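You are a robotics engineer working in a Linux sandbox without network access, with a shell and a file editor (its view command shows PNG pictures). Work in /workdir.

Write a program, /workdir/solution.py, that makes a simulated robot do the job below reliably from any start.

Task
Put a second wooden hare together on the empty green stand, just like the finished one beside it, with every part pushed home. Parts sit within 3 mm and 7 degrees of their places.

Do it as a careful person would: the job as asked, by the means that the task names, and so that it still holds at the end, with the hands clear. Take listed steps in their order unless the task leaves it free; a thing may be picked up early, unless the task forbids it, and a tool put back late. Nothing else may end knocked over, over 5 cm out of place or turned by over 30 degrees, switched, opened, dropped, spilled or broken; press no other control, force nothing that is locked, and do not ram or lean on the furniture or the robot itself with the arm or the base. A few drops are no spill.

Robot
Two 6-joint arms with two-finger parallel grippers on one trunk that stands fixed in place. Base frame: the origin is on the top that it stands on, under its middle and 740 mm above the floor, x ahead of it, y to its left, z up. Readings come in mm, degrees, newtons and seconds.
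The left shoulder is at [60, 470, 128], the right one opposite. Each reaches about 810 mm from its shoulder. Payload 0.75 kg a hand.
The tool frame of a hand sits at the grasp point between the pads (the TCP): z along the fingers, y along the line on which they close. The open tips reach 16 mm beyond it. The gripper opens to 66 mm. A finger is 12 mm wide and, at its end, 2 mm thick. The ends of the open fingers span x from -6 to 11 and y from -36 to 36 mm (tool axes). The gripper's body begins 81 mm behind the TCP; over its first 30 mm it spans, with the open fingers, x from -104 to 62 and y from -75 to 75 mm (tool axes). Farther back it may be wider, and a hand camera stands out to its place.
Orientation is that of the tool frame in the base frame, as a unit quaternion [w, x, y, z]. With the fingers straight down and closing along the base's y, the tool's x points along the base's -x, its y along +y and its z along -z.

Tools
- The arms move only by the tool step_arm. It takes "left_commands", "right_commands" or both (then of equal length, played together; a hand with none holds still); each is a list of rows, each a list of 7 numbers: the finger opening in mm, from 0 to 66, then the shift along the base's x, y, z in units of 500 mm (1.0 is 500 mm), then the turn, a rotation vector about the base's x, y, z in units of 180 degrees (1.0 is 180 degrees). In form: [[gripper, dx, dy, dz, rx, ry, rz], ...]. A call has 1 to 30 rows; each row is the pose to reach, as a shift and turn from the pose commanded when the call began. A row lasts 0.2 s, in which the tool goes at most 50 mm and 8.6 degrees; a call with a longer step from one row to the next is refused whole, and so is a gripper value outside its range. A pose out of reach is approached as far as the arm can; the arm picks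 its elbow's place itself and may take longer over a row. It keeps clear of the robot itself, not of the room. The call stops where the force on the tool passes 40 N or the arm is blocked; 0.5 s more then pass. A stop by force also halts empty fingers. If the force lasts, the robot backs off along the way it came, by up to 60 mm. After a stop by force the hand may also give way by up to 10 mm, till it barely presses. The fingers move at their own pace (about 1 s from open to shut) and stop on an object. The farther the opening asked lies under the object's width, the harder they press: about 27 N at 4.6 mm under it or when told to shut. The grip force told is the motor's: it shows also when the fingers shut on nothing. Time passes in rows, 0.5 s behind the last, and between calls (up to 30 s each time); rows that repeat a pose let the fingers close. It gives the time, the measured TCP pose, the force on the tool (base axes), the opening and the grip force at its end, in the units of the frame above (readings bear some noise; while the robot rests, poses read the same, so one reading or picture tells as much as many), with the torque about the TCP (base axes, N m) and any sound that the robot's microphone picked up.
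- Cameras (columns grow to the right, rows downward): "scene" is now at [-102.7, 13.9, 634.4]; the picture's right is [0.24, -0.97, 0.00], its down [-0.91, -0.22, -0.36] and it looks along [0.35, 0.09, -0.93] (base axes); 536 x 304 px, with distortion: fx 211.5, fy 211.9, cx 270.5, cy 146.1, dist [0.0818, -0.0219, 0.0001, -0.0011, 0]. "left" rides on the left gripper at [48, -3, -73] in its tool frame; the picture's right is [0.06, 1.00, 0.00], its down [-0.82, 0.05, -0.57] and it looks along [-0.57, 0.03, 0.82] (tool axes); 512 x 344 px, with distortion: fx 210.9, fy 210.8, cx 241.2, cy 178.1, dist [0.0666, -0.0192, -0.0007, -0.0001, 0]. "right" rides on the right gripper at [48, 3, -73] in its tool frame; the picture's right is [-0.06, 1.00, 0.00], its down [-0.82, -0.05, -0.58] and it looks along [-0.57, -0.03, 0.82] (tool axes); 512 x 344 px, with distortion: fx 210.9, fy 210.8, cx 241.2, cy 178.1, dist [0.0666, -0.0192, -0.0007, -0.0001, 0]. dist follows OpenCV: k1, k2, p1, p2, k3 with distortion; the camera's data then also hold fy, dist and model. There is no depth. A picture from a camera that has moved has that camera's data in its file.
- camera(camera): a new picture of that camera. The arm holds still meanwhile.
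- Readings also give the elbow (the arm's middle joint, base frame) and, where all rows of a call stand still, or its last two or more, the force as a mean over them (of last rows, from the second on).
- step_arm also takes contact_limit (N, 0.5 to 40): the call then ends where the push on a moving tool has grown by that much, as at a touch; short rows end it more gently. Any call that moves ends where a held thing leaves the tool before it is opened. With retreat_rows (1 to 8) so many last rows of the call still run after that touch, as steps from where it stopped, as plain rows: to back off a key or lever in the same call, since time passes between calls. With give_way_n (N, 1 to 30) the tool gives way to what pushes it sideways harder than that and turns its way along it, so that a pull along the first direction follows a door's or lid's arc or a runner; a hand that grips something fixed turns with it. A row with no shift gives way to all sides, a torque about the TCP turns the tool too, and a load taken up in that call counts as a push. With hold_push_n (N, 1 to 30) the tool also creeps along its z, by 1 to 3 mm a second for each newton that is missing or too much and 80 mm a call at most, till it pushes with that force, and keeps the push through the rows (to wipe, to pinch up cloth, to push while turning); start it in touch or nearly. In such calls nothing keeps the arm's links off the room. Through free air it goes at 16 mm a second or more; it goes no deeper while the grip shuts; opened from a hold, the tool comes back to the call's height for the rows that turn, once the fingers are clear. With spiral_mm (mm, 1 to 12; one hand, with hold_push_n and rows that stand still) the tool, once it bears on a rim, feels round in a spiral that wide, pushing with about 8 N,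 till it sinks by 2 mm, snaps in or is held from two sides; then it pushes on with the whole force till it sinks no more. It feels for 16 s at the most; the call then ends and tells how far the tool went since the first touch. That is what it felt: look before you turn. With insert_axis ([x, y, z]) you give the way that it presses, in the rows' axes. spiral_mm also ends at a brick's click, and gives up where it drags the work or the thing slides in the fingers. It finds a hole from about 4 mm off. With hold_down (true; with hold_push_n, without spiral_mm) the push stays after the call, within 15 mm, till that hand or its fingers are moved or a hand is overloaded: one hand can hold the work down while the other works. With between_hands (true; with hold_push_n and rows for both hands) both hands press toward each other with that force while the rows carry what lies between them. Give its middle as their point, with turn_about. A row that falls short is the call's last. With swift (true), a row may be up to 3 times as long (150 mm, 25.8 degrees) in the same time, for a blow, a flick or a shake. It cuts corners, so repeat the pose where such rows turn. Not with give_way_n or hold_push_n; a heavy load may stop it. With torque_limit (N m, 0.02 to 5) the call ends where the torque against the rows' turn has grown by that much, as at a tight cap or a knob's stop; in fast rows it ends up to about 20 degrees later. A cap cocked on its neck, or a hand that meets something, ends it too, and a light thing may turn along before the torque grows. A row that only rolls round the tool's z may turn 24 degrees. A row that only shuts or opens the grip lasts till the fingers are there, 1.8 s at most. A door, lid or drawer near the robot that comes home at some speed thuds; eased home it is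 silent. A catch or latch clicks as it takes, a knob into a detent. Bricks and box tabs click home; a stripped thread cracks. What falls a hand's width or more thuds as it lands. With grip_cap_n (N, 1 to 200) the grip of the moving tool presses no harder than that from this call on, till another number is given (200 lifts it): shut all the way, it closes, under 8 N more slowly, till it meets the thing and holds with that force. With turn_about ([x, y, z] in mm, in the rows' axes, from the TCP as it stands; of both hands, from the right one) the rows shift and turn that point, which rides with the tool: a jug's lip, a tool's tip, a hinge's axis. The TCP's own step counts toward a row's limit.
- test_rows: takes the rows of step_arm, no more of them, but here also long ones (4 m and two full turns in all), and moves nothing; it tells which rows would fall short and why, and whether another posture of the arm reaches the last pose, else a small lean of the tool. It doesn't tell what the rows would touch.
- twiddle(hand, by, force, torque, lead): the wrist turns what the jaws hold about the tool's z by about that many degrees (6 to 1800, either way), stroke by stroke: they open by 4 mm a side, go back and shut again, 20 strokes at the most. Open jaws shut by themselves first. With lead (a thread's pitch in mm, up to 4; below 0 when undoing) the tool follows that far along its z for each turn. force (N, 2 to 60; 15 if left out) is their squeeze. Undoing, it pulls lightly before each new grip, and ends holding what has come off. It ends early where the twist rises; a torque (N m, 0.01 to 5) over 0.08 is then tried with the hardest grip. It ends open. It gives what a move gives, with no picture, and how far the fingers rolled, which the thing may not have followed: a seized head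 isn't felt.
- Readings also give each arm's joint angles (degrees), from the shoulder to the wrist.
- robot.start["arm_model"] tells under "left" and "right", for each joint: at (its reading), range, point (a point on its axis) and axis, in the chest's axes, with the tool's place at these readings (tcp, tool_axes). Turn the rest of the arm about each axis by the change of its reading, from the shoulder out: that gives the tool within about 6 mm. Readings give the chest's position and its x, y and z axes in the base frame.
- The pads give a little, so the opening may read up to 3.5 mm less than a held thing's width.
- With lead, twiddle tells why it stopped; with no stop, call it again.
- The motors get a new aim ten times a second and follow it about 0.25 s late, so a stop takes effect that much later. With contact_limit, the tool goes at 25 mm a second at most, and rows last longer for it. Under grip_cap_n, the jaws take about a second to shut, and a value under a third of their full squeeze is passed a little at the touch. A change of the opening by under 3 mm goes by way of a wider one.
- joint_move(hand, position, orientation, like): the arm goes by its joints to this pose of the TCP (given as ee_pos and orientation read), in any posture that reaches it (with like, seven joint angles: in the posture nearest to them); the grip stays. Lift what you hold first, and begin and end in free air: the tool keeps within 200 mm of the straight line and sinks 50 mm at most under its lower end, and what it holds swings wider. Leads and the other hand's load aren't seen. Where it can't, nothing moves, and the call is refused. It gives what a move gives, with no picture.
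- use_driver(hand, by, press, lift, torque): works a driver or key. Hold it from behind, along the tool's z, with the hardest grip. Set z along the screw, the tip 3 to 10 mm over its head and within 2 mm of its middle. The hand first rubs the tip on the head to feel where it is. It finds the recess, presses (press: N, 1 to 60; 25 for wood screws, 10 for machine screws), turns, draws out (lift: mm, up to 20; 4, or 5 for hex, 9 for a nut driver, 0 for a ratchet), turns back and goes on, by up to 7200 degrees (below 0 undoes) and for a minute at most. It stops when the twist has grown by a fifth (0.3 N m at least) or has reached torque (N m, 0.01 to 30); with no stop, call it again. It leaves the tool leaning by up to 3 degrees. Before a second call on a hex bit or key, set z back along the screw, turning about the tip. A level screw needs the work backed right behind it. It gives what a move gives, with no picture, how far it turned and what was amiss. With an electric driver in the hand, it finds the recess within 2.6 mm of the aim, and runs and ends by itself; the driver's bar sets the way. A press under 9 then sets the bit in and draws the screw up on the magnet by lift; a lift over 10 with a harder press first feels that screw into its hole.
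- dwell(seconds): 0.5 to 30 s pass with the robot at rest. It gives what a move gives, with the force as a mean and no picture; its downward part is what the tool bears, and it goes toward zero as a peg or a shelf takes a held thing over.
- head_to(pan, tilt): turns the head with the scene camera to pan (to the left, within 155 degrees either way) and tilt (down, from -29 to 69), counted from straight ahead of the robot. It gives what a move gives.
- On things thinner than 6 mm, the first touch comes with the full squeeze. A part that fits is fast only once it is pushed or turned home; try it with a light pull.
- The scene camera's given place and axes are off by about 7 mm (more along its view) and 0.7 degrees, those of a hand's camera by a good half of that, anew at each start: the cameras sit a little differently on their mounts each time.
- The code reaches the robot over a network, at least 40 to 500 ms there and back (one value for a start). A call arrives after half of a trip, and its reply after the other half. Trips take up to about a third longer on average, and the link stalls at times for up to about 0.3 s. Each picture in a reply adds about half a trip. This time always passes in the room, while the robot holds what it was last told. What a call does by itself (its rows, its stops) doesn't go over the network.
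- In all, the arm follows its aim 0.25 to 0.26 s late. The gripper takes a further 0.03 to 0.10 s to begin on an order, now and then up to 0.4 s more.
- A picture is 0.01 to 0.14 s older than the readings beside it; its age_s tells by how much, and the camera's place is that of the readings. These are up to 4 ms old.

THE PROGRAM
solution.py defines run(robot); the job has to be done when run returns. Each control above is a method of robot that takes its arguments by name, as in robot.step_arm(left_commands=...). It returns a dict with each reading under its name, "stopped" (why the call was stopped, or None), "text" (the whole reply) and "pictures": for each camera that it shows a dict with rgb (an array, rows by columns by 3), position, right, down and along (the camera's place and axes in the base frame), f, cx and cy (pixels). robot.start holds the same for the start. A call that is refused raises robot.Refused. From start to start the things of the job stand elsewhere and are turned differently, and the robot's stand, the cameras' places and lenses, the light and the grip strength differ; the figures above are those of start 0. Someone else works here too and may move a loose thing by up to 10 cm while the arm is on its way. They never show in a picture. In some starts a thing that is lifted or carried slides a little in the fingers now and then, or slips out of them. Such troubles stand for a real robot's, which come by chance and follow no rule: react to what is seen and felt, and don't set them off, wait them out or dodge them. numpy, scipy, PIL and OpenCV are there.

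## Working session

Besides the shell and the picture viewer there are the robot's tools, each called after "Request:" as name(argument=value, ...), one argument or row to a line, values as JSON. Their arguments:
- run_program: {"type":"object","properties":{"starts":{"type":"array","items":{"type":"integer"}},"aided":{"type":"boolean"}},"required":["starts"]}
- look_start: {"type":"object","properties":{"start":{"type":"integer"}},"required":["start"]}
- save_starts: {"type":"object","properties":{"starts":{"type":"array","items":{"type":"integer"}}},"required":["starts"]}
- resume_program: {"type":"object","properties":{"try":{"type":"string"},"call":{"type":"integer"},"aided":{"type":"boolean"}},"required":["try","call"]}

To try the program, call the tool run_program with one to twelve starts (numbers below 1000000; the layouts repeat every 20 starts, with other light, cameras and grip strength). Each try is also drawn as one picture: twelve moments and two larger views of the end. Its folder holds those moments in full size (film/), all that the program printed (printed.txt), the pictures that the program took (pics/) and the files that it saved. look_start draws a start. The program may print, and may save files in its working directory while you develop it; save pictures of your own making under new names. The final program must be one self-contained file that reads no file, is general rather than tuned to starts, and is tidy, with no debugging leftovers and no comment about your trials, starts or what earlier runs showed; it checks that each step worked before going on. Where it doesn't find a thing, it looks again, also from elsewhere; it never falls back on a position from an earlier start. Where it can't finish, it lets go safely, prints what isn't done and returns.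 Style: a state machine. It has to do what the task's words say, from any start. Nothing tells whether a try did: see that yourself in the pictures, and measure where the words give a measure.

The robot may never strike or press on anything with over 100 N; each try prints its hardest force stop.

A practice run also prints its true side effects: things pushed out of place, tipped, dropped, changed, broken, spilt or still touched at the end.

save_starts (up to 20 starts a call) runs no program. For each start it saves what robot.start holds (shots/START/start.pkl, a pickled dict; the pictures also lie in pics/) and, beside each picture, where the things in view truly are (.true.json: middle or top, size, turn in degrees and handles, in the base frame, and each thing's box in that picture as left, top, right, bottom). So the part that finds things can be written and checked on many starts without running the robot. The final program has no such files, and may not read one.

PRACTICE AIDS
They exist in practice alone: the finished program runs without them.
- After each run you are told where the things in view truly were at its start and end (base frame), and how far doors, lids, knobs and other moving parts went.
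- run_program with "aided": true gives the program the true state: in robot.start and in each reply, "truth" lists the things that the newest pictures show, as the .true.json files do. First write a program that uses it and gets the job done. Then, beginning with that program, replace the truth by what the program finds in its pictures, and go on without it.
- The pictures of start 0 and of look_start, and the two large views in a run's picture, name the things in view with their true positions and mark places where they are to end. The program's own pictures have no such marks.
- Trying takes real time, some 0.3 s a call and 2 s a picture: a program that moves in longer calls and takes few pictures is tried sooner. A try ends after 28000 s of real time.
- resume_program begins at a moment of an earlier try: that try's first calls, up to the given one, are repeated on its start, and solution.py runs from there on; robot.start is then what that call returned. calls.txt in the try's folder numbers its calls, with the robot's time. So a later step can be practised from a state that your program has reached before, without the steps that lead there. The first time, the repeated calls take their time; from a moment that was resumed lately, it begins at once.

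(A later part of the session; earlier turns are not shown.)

View /workdir/v/sc0.png

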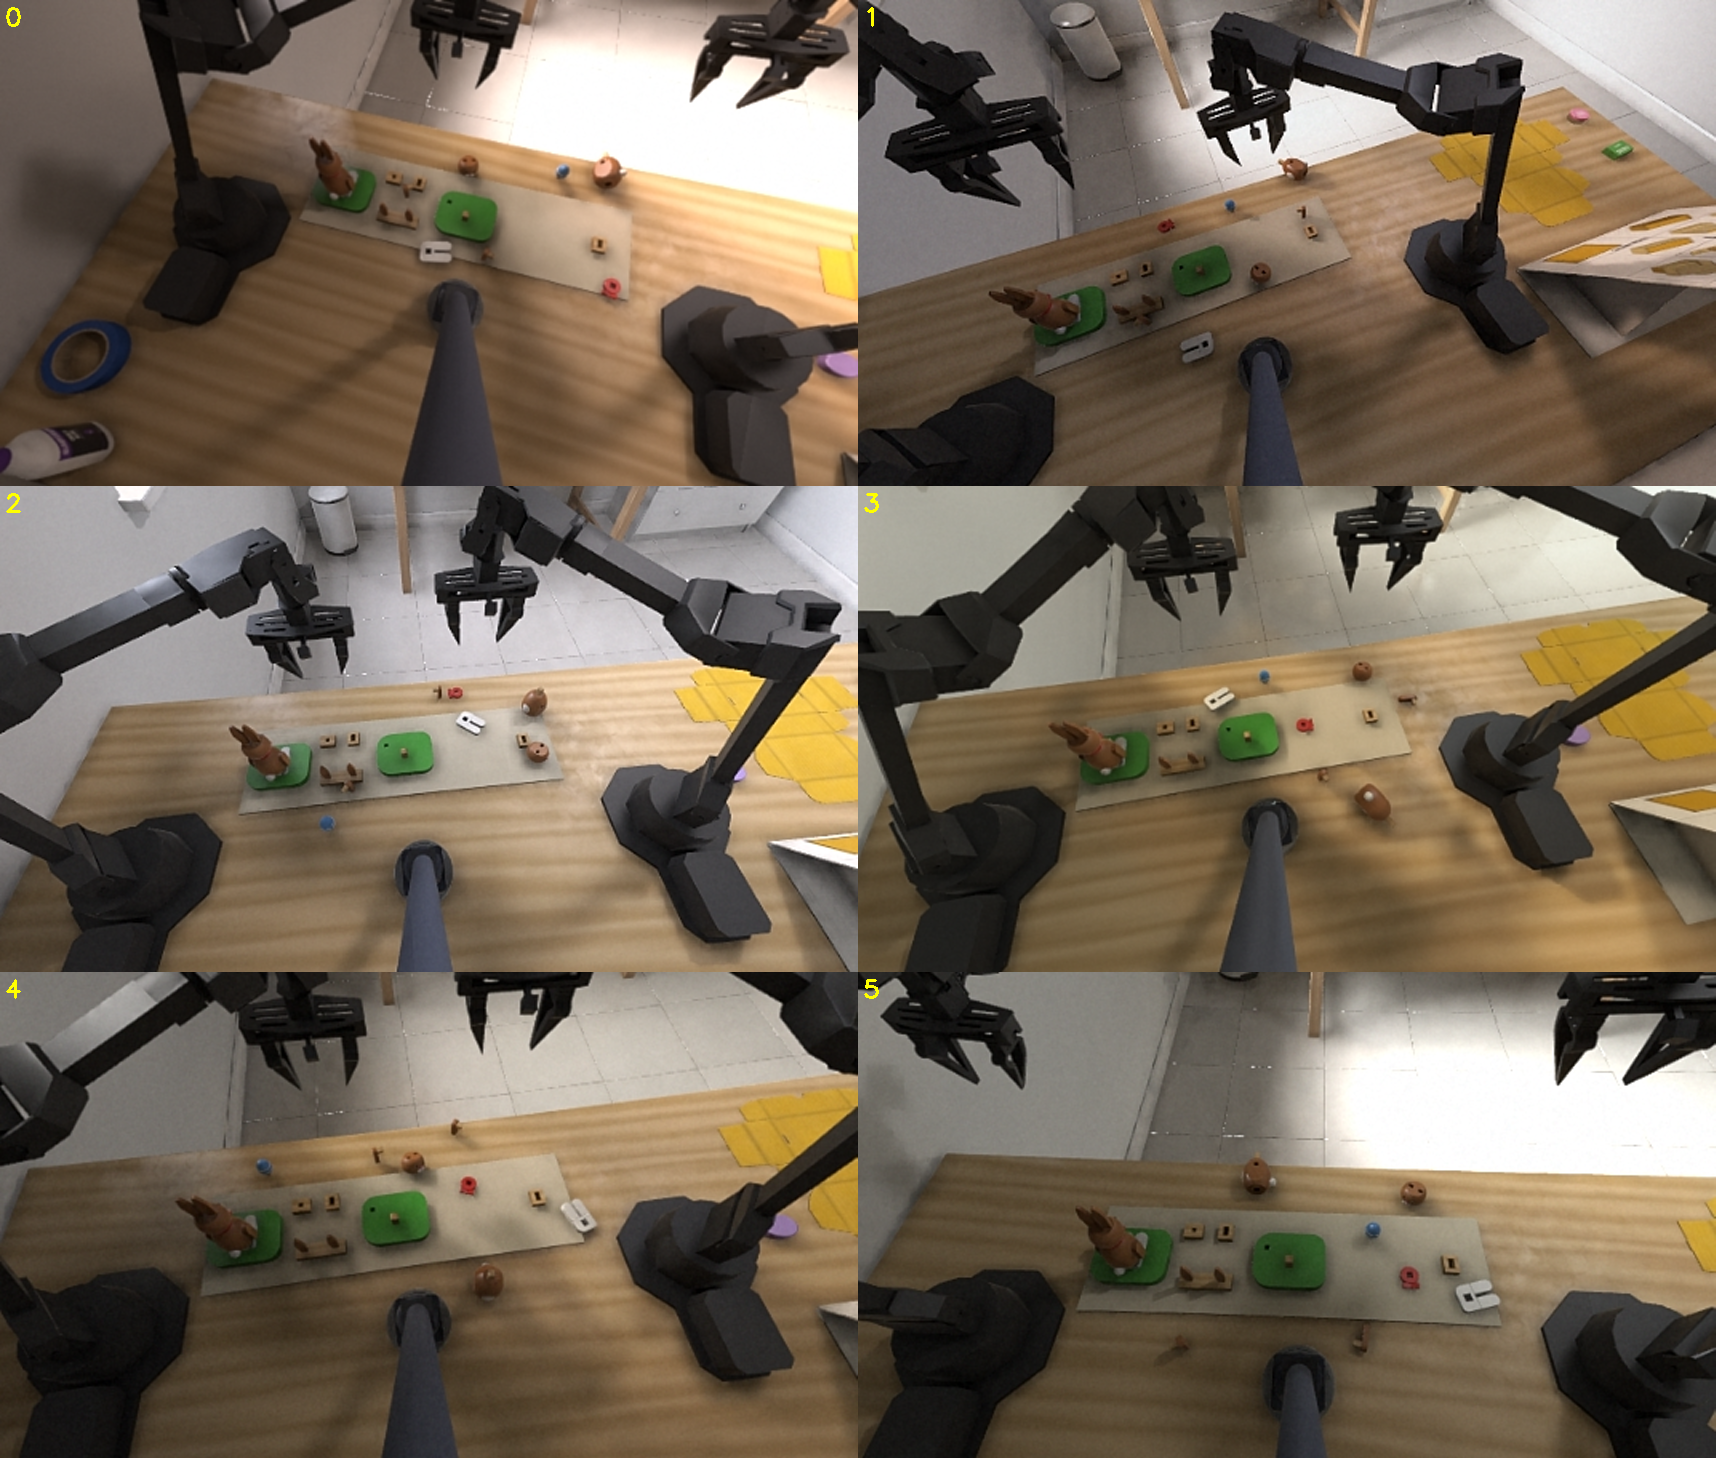

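View /workdir/v/sc1.png

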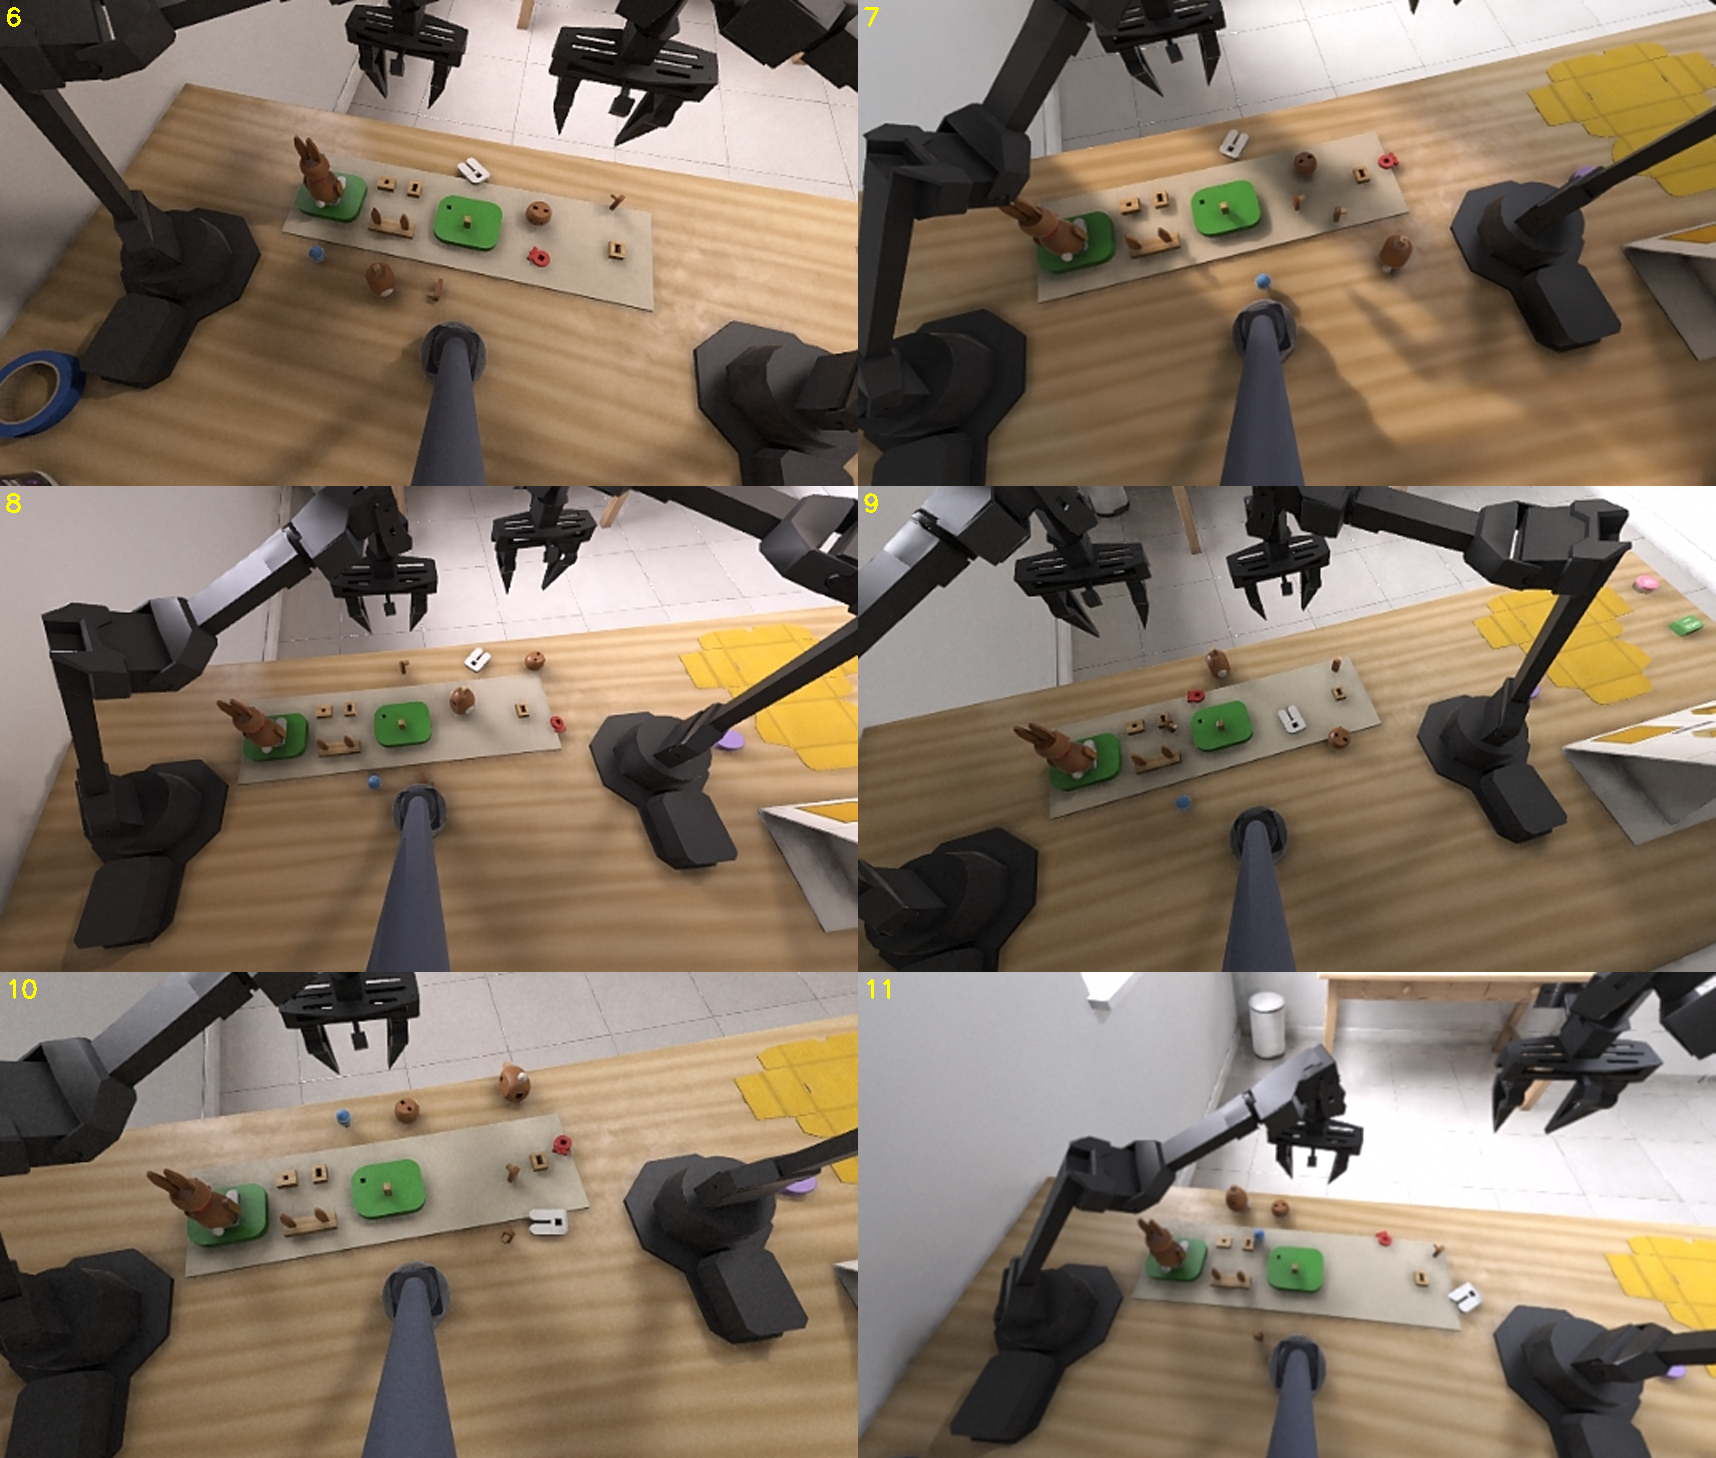

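View /workdir/v/sc2.png

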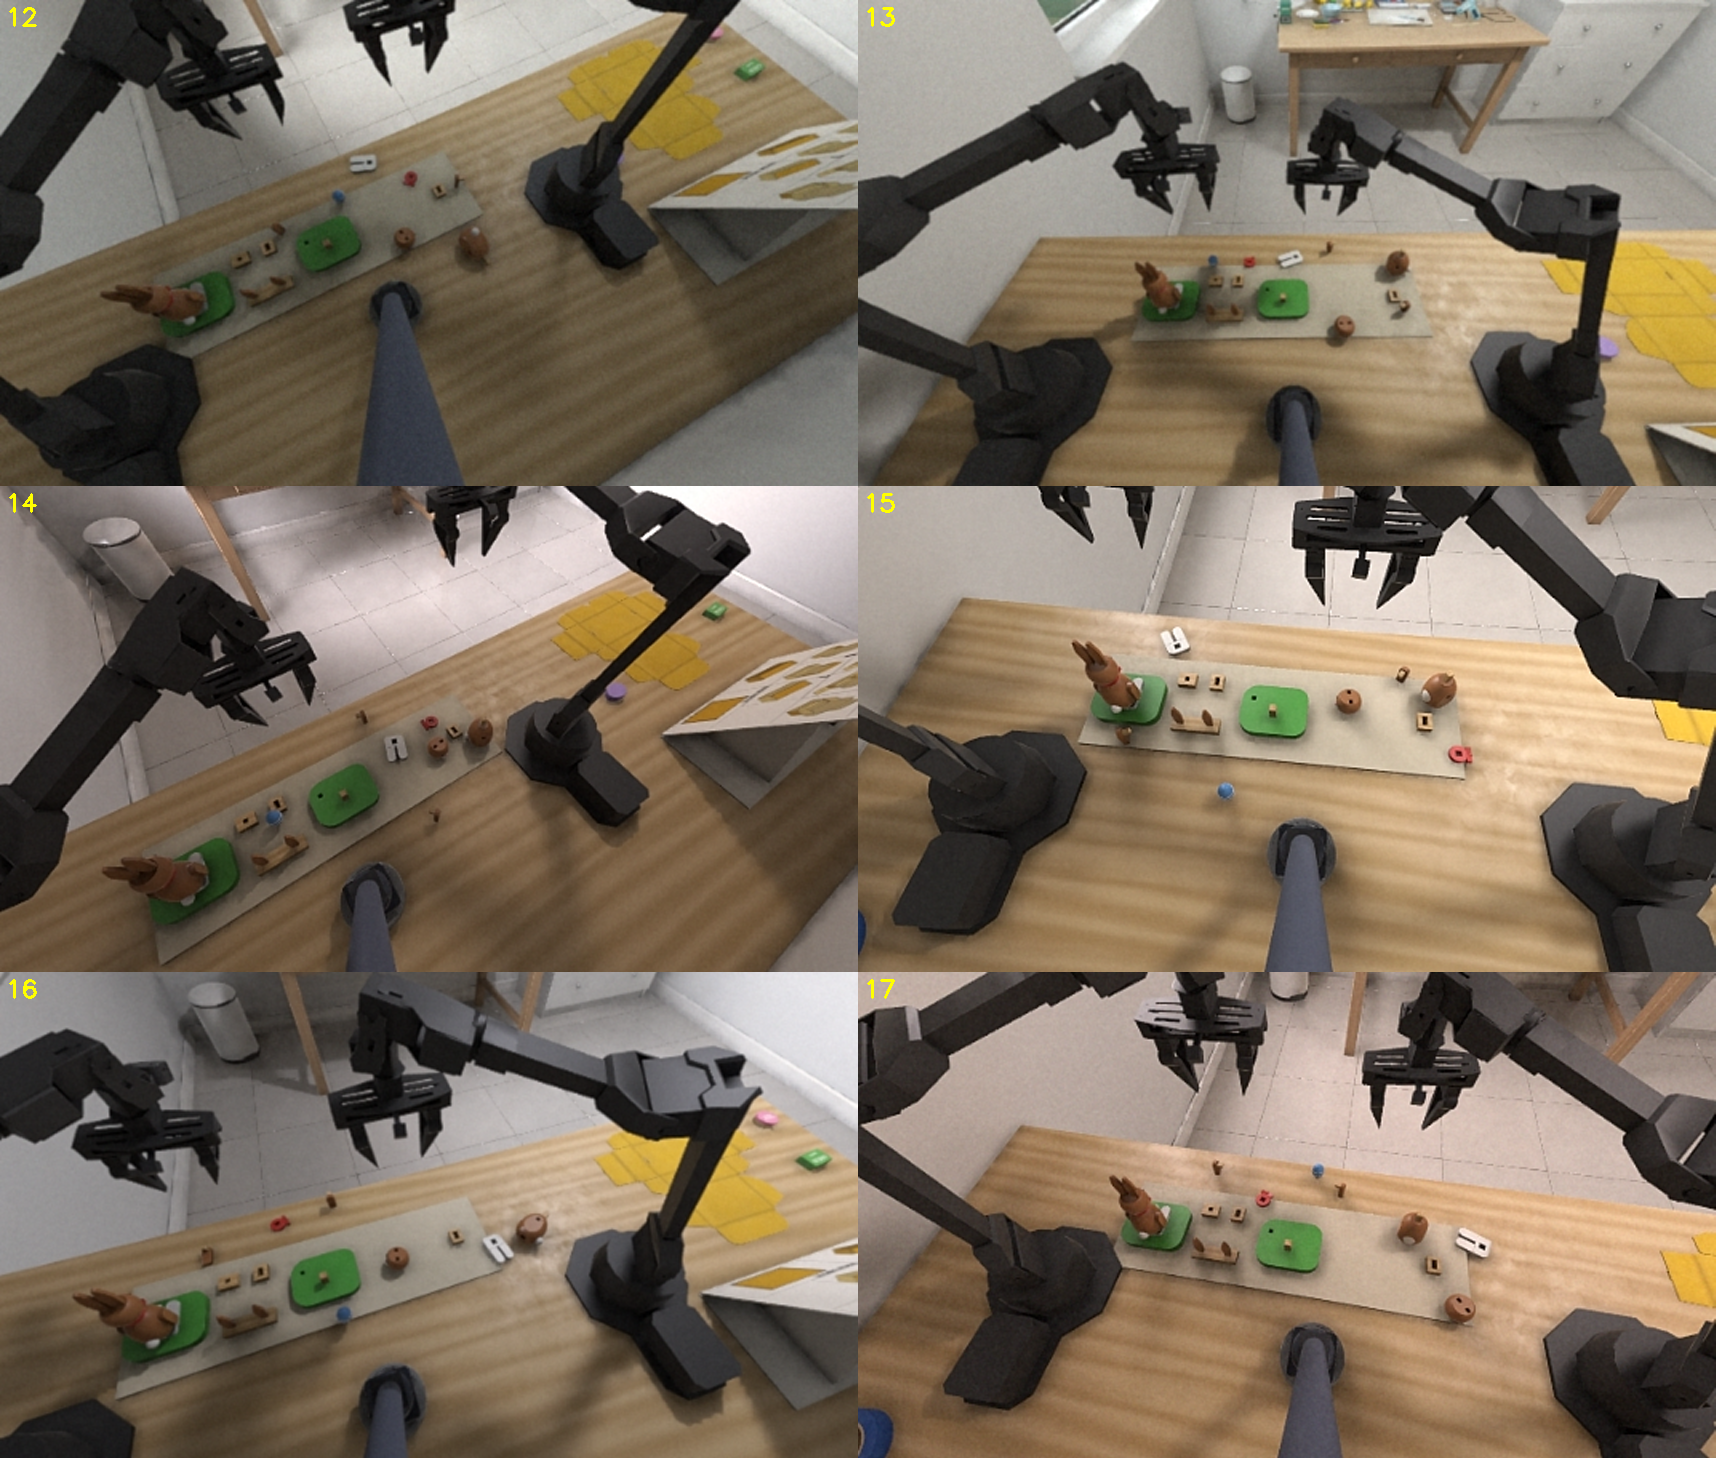

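```bash
cd /workdir; which gcc cc g++ clang tcc; pip list 2>/dev/null | head -40; free -g; df -h . | tail -1
mkdir -p dev; cat > dev/base.py <<'EOF'
import numpy as np, pickle, cv2, time
from scipy.spatial.transform import Rotation as Rot
def qR(q): return Rot.from_quat([q[1],q[2],q[3],q[0]]).as_matrix()
def Rq(R):
    q=Rot.from_matrix(R).as_quat(); return [float(q[3]),float(q[0]),float(q[1]),float(q[2])]
def rv(v): return Rot.from_rotvec(v).as_matrix()
def lg(R): return Rot.from_matrix(R).as_rotvec()
def Rz(d): return rv([0,0,np.radians(d)])
def Ry(d): return rv([0,np.radians(d),0])
def Rx(d): return rv([np.radians(d),0,0])
DOWN=np.diag([-1.,1,-1])
class Dev:
    def __init__(s,robot):
        s.r=robot; s.last=robot.start; s.log=[]
        s.cmd={h:(np.array(s.last[h+'_ee_pos']),qR(s.last[h+'_orientation'])) for h in ('left','right')}
        s.g={h:66. for h in ('left','right')}
    def note(s,o,tag):
        s.last=o
        s.log.append((tag,o,{h:(s.cmd[h][0].copy(),s.cmd[h][1].copy()) for h in s.cmd}))
        return o
    def pose(s,h): return np.array(s.last[h+'_ee_pos']),qR(s.last[h+'_orientation'])
    def go(s,h,p,R=None,g=None,step=40,ang=8,hold=0,**kw):
        p0,R0=s.cmd[h]; p=np.array(p,float)
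        if R is None: R=R0
        if g is not None: s.g[h]=g
        w=lg(R@R0.T); d=p-p0
        n=max(1,int(np.ceil(max(np.linalg.norm(d)/step,np.degrees(np.linalg.norm(w))/ang))))
        done=0
        while done<n:
            m=min(30-hold,n-done)
            rows=[[s.g[h]]+list(d*(i+1)/n/500)+list(w*(i+1)/n/np.pi) for i in range(m)]
            done+=m
            if done==n: rows+= [rows[-1]]*hold
            o=s.r.step_arm(**{h+'_commands':[[float(x) for x in r] for r in rows]},**kw)
            s.cmd[h]=(p0+d*done/n, rv(w*done/n)@R0)
            s.note(o,'go')
            if o['stopped']:
                print('STOP',o['stopped']); s.cmd[h]=s.pose(h); break
        return o
    def cam(s,c,tag='cam'):
        return s.note(s.r.camera(camera=c),tag)
    def save(s,name='log.pkl'):
        pickle.dump((s.r.start,s.log),open(name,'wb'))
def look_pose(h,target,az,el,dist):
    """tool pose such that the hand camera looks at target, heading az (deg), depression el"""
    R=Rz(az)@Ry(el-55)@DOWN
    c=np.array([48,-3 if h=='left' else 3,-73.]); a=np.array([-.57,0,.82])
    return np.array(target)-R@a*dist-R@c,R
EOF
cat > dev/e1.py <<'EOF'
def run(robot):
    d=Dev(robot)
    t=time.time()
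    o=d.go('left',[300,150,260])
    print(time.time()-t,o.keys(),list(o['pictures'].keys())); print(o['text'])
    t=time.time()
    o=d.cam('left'); print(time.time()-t,o.keys(),list(o['pictures'].keys())); print(o['text'])
    o=d.go('left',[190,100,240],Rz(90)@DOWN); d.cam('left')
    for tg,az,el,dist in [((190,282,130),90,45,160),((190,282,110),90,25,170),((190,282,110),130,25,170),((190,282,110),160,25,170),((190,282,130),180,45,170)]:
        p,R=look_pose('left',tg,az,el,dist)
        print(p)
        o=d.go('left',p,R); print(o['text'])
        d.cam('left')
    d.save()
EOF
cat dev/base.py dev/e1.py > solution.py
```

```text
               total        used        free      shared  buff/cache   available
Mem:               3           0           3           0           0           3
Swap:              0           0           0
/dev/vda        252G  1.4G   80G   2% /which: no gcc in (/usr/local/sbin:/usr/local/bin:/usr/sbin:/usr/bin:/sbin:/bin)
which: no cc in (/usr/local/sbin:/usr/local/bin:/usr/sbin:/usr/bin:/sbin:/bin)
which: no g++ in (/usr/local/sbin:/usr/local/bin:/usr/sbin:/usr/bin:/sbin:/bin)
which: no clang in (/usr/local/sbin:/usr/local/bin:/usr/sbin:/usr/bin:/sbin:/bin)
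which: no tcc in (/usr/local/sbin:/usr/local/bin:/usr/sbin:/usr/bin:/sbin:/bin)
```

```bash
cd /workdir; cat > dev/e1.py <<'EOF'
def run(robot):
    d=Dev(robot)
    t=time.time()
    o=d.go('left',[300,150,260])
    print(time.time()-t,o.keys(),list(o['pictures'].keys())); print(o['text'])
    t=time.time()
    o=d.cam('left'); print(time.time()-t,o.keys(),list(o['pictures'].keys())); print(o['text'])
    o=d.go('left',[190,100,240],Rz(90)@DOWN); d.cam('left')
    def view(tg,az,el,dist):
        p,R=look_pose('left',tg,az,el,dist)
        print(p)
        o=d.go('left',p,R); print(o['text'])
        d.cam('left')
    view((190,282,130),90,45,160)
    view((190,282,100),90,20,160)
    view((190,282,100),60,25,160)
    d.go('left',[190,130,260],Rz(0)@DOWN)
    d.go('left',[300,130,260],Rz(-90)@DOWN)
    d.go('left',[330,200,260],Rz(-179)@DOWN)
    view((190,282,130),180,45,160)
    view((190,282,100),180,20,160)
    view((190,282,60),180,30,160)
    view((190,282,100),150,25,160)
    d.save()
EOF
cat dev/base.py dev/e1.py > solution.py
```

```text
(no output)
```

Request:
run_program(
  starts=[0],
  aided=true,
)

```text
start 0: the program ran to its end; ended at 25 s after 21 calls; force stops 0; side effects: none; picture: runs/003_start0/film.png
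truly, at the start (base frame, mm): hare feet middle [100.0, 60.0, 11.0], turned 13.0 degrees; hare body middle [369.0, -247.0, 27.0], turned 89.0 degrees; hare arm middle [113.0, -40.0, 26.0], turned 74.0 degrees; hare arm middle [213.0, 148.0, 26.0], turned 124.0 degrees; bow collar middle [116.0, -276.0, 10.0], turned -102.0 degrees; hare head middle [304.0, 40.0, 20.0], turned -70.0 degrees; hare ear middle [150.0, 128.0, 39.0], turned 90.0 degrees; hare ear middle [150.0, 180.0, 39.0], turned 90.0 degrees; peg egg middle [336.0, -156.0, 22.0], turned -92.0 degrees; hare stand middle [190.0, 20.0, 27.0], turned 90.0 degrees; project board middle [195.0, 20.0, 10.0], turned 90.0 degrees; finished wooden hare middle [190.0, 282.0, 98.0], turned 90.0 degrees
truly, at the end (base frame, mm): hare feet middle [100.0, 60.0, 11.0], turned 13.0 degrees; hare body middle [369.0, -247.0, 27.0], turned 89.0 degrees; hare arm middle [113.0, -40.0, 26.0], turned 74.0 degrees; hare arm middle [213.0, 148.0, 26.0], turned 124.0 degrees; bow collar middle [116.0, -276.0, 10.0], turned -102.0 degrees; hare head middle [304.0, 40.0, 20.0], turned -70.0 degrees; hare ear middle [150.0, 128.0, 39.0], turned 90.0 degrees; hare ear middle [150.0, 180.0, 39.0], turned 90.0 degrees; peg egg middle [336.0, -156.0, 22.0], turned -92.0 degrees; finished wooden hare middle [190.0, 282.0, 98.0], turned 90.0 degrees; project board middle [195.0, 20.0, 10.0], turned 90.0 degrees; hare stand middle [190.0, 20.0, 27.0], turned 90.0 degrees
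8.76951691 279.         122.89614693]
time: 21.5
left_ee_pos: [256.1, 282.1, 128.1]
left_orientation: [-0.013, 0.951, -0.002, -0.308]
left_force: [-4.0, 2.1, -0.9]
left_moment: [0.01, -0.12, 0.01]
left_gripper_width: 65.9
left_gripper_force: 0.1
left_joint angles: [31.7, 7.2, 0.0, 108.1, 16.7, 96.7, -151.4]
left_elbow: [142.0, 418.9, 417.9]
right_ee_pos: [392.6, -318.2, 219.9]
right_orientation: [-0.006, -0.002, 1.0, -0.005]
right_force: [-0.5, -0.1, 0.5]
right_moment: [0.03, 0.01, -0.01]
right_gripper_width: 65.9
right_gripper_force: 0.0
right_joint angles: [24.7, 1.8, 0.0, 89.4, -0.2, 89.8, 24.4]
right_elbow: [122.9, -441.1, 426.1]
left joints allow a turn about the tool's z of: [20.0, -320.0]
chest position: [-0.0, -0.1, 128.1]
chest axes: [[1.0, 0.0, 0.0], [0.0, 1.0, 0.0], [0.0, 0.0, 1.0]]
head pan, tilt: [13.7, 68.8]
[253.74887923 279.          94.4900043 ]
time: 22.8
left_ee_pos: [254.6, 280.2, 98.8]
left_orientation: [-0.013, 0.972, 0.001, -0.234]
left_force: [4.4, -1.7, -0.9]
left_moment: [0.01, 0.07, 0.02]
left_gripper_width: 65.9
left_gripper_force: 0.2
left_joint angles: [34.4, 4.5, 0.0, 114.5, 13.6, 84.6, -149.7]
left_elbow: [129.0, 423.1, 422.0]
right_ee_pos: [392.6, -318.2, 219.9]
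right_orientation: [-0.006, -0.002, 1.0, -0.005]
right_force: [-0.1, 0.3, -0.1]
right_moment: [0.03, -0.02, 0.01]
right_gripper_width: 65.9
right_gripper_force: 0.1
right_joint angles: [24.7, 1.8, 0.0, 89.4, -0.2, 89.8, 24.4]
right_elbow: [122.9, -441.1, 426.1]
left joints allow a turn about the tool's z of: [20.0, -320.0]
chest position: [-0.0, -0.1, 128.1]
chest axes: [[1.0, 0.0, 0.0], [0.0, 1.0, 0.0], [0.0, 0.0, 1.0]]
head pan, tilt: [13.7, 68.8]
[246.10133925 246.14577507 128.8026785 ]
time: 24.4
left_ee_pos: [244.3, 249.0, 134.2]
left_orientation: [-0.08, 0.931, -0.248, -0.256]
left_force: [-2.4, 3.1, -0.2]
left_moment: [-0.1, -0.04, 0.03]
left_gripper_width: 65.9
left_gripper_force: 0.0
left_joint angles: [45.4, 9.4, 0.0, 101.9, 6.9, 99.0, -165.2]
left_elbow: [135.9, 392.8, 414.2]
right_ee_pos: [392.6, -318.2, 219.9]
right_orientation: [-0.006, -0.002, 1.0, -0.005]
right_force: [0.2, 0.0, -0.3]
right_moment: [0.02, 0.01, 0.0]
right_gripper_width: 65.9
right_gripper_force: 0.2
right_joint angles: [24.7, 1.8, 0.0, 89.4, -0.2, 89.8, 24.4]
right_elbow: [122.9, -441.1, 426.1]
left joints allow a turn about the tool's z of: [10.0, -340.0]
chest position: [-0.0, -0.1, 128.1]
chest axes: [[1.0, 0.0, 0.0], [0.0, 1.0, 0.0], [0.0, 0.0, 1.0]]
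head pan, tilt: [13.7, 68.8]
```

```bash
cd /workdir; ls -R runs/003_start0 | head -70; head -60 runs/003_start0/printed.txt | cut -c1-600; head -5 runs/003_start0/calls.txt | cut -c1-300
```

```text
runs/003_start0:
calls.txt
film
film.png
log.pkl
pics
printed.txt
solution.py

runs/003_start0/film:
00_0s.png
01_0s.png
02_6s.png
03_6s.png
04_12s.png
05_12s.png
06_18s.png
07_18s.png
08_24s.png
09_24s.png
10_25s.png
11_25s.png

runs/003_start0/pics:
000_left.json
000_left.png
000_right.json
000_right.png
000_scene.json
000_scene.png
002_left.json
002_left.png
004_left.json
004_left.png
007_left.json
007_left.png
009_left.json
009_left.png
011_left.json
011_left.png
018_left.json
018_left.png
020_left.json
020_left.png
022_left.json
022_left.png
025_left.json
025_left.png
0.9711227416992188 dict_keys(['stopped', 'text', 'time', 'left_ee_pos', 'left_orientation', 'left_force', 'left_moment', 'left_gripper_width', 'left_gripper_force', 'left_joint angles', 'left_elbow', 'right_ee_pos', 'right_orientation', 'right_force', 'right_moment', 'right_gripper_width', 'right_gripper_force', 'right_joint angles', 'right_elbow', "left joints allow a turn about the tool's z of", 'chest position', 'chest axes', 'head pan, tilt', 'truth', 'pictures']) []
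time: 1.2
left_ee_pos: [301.8, 145.3, 257.8]
left_orientation: [-0.006, 0.003, 1.0, 0.008]
left_force: [3.4, -4.4, 2.3]
left_moment: [-0.16, -0.06, -0.02]
left_gripper_width: 65.9
left_gripper_force: 0.1
left_joint angles: [53.3, 10.3, 0.0, 71.0, 0.0, 99.9, 52.9]
left_elbow: [127.1, 380.0, 411.8]
right_ee_pos: [392.6, -318.1, 219.8]
right_orientation: [-0.007, -0.001, 1.0, -0.004]
right_force: [-0.3, -0.6, -0.2]
right_moment: [0.06, -0.02, 0.03]
right_gripper_width: 65.9
right_gripper_force: 0.1
right_joint angles: [24.6, 1.8, 0.0, 89.4, -0.2, 89.7, 24.4]
right_elbow: [122.9, -441.1, 426.1]
left joints allow a turn about the tool's z of: [220.0, -120.0]
chest position: [-0.0, -0.1, 128.1]
chest axes: [[1.0, 0.0, 0.0], [0.0, 1.0, 0.0], [0.0, 0.0, 1.0]]
head pan, tilt: [13.7, 68.8]
0.8798675537109375 dict_keys(['stopped', 'text', 'taken', 'truth', 'pictures']) ['left']
taken
[187.         229.34998113 179.81420995]
time: 6.2
left_ee_pos: [185.5, 227.2, 184.8]
left_orientation: [0.075, -0.703, 0.704, 0.068]
left_force: [0.9, -4.1, 0.8]
left_moment: [0.08, 0.05, 0.02]
left_gripper_width: 65.9
left_gripper_force: 0.0
left_joint angles: [66.4, -8.7, 0.0, 108.9, -5.1, 90.2, 156.6]
left_elbow: [65.1, 458.0, 434.0]
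right_ee_pos: [392.6, -318.1, 219.9]
right_orientation: [-0.007, -0.002, 1.0, -0.005]
right_force: [-1.1, 0.3, -0.7]
right_moment: [0.02, 0.02, 0.01]
right_gripper_width: 65.9
right_gripper_force: 0.1
right_joint angles: [24.6, 1.8, 0.0, 89.4, -0.2, 89.8, 24.4]
right_elbow: [122.9, -441.1, 426.1]
left joints allow a turn about the tool's z of: [330.0, -10.0]
chest position: [-0.0, -0.1, 128.1]
chest axes: [[1.0, 0.0, 0.0], [0.0, 1.0, 0.0], [0.0, 0.0, 1.0]]
head pan, tilt: [13.7, 68.8]
[187.         213.23048309 122.89614693]
time: 7.9
left_ee_pos: [185.0, 217.0, 128.9]
left_orientation: [0.223, -0.668, 0.676, 0.215]
left_force: [-1.6, 3.3, -1.0]
left_moment: [-0.12, 0.0, -0.04]
left_gripper_width: 65.9
left_gripper_force: 0.1
left_joint angles: [71.7, 11.0, 0.0, 102.7, -11.6, 100.5, 162.5]
left_elbow: [95.9, 359.9, 410.9]
right_ee_pos: [392.6, -318.1, 219.9]
right_orientation: [-0.007, -0.002, 1.0, -0.005]
right_force: [0.0, 0.8, -0.2]
right_moment: [0.06, -0.03, -0.02]
1 1.2 s step_arm
2 1.4 s camera
3 4.5 s step_arm
4 4.6 s camera
5 6.2 s step_arm
```

View /workdir/runs/003_start0/film.png

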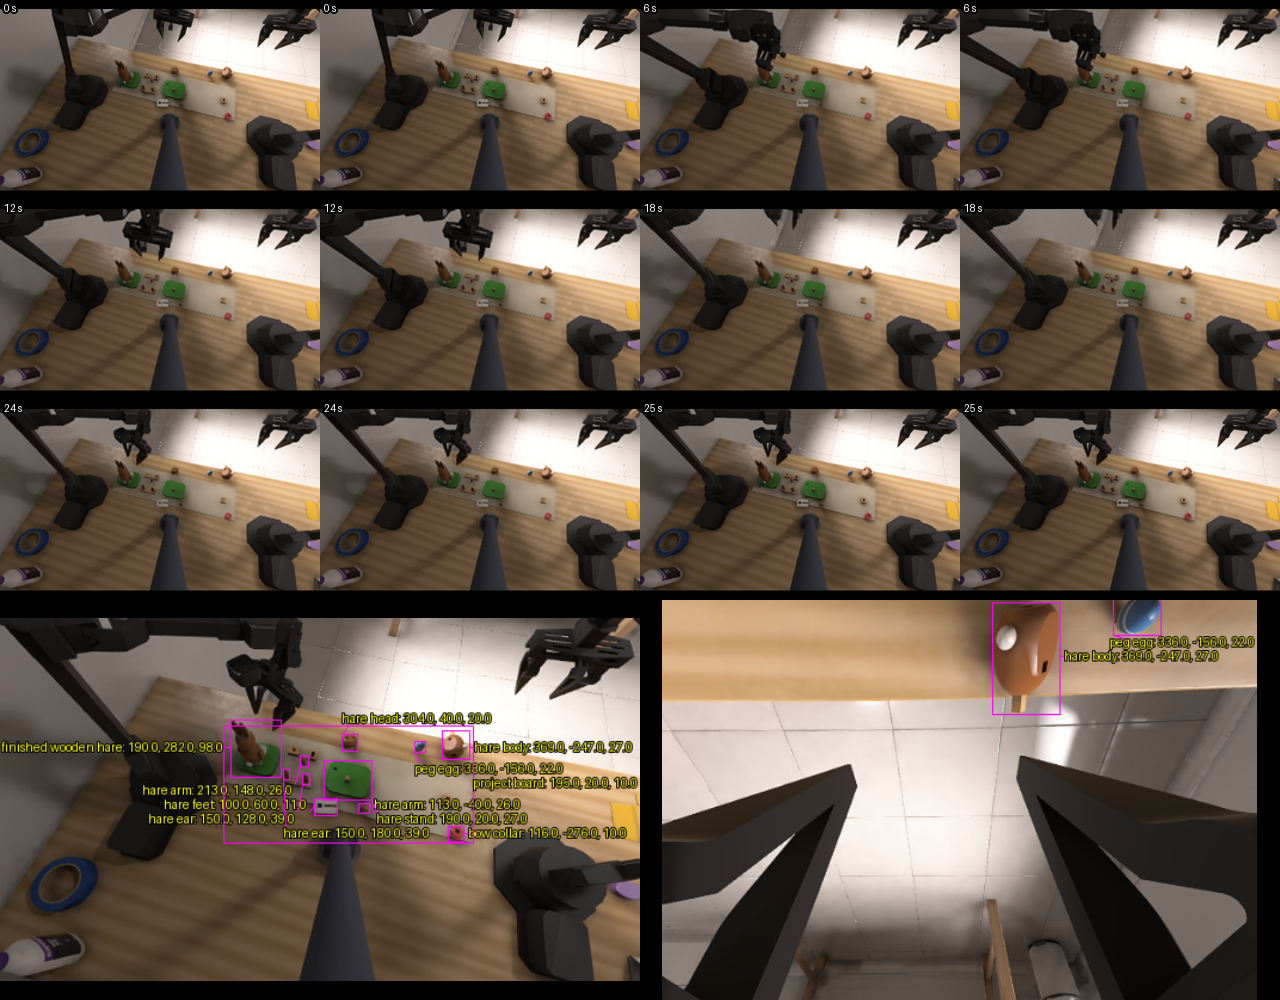

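```bash
cd /workdir; cat > dev/mont.py <<'EOF'
import sys,cv2,numpy as np,glob,os
# usage: mont.py out cols scale [crop x0,y0,x1,y1] files...
out=sys.argv[1]; cols=int(sys.argv[2]); sc=float(sys.argv[3]); fs=sys.argv[4:]
crop=None
if ',' in fs[0]: crop=[int(v) for v in fs[0].split(',')]; fs=fs[1:]
ims=[]
for f in fs:
    im=cv2.imread(f)
    if 'scene' not in f and 'film' not in f: im=im[::-1,::-1]
    if crop: im=im[crop[1]:crop[3],crop[0]:crop[2]]
    im=cv2.resize(im,None,fx=sc,fy=sc,interpolation=cv2.INTER_CUBIC)
    cv2.putText(im,os.path.basename(f)[:-4],(5,18),0,0.55,(0,255,255),1)
    ims.append(im)
H=max(i.shape[0] for i in ims); W=max(i.shape[1] for i in ims)
ims=[cv2.copyMakeBorder(i,0,H-i.shape[0],0,W-i.shape[1],0) for i in ims]
while len(ims)%cols: ims.append(ims[0]*0)
cv2.imwrite(out,np.vstack([np.hstack(ims[i:i+cols]) for i in range(0,len(ims),cols)]))
EOF
python3 dev/mont.py v/a.png 3 1.7 100,20,450,344 runs/003_start0/pics/{004,007,009,011,018,020,022,025}_left.png
```

```text
(no output)
```

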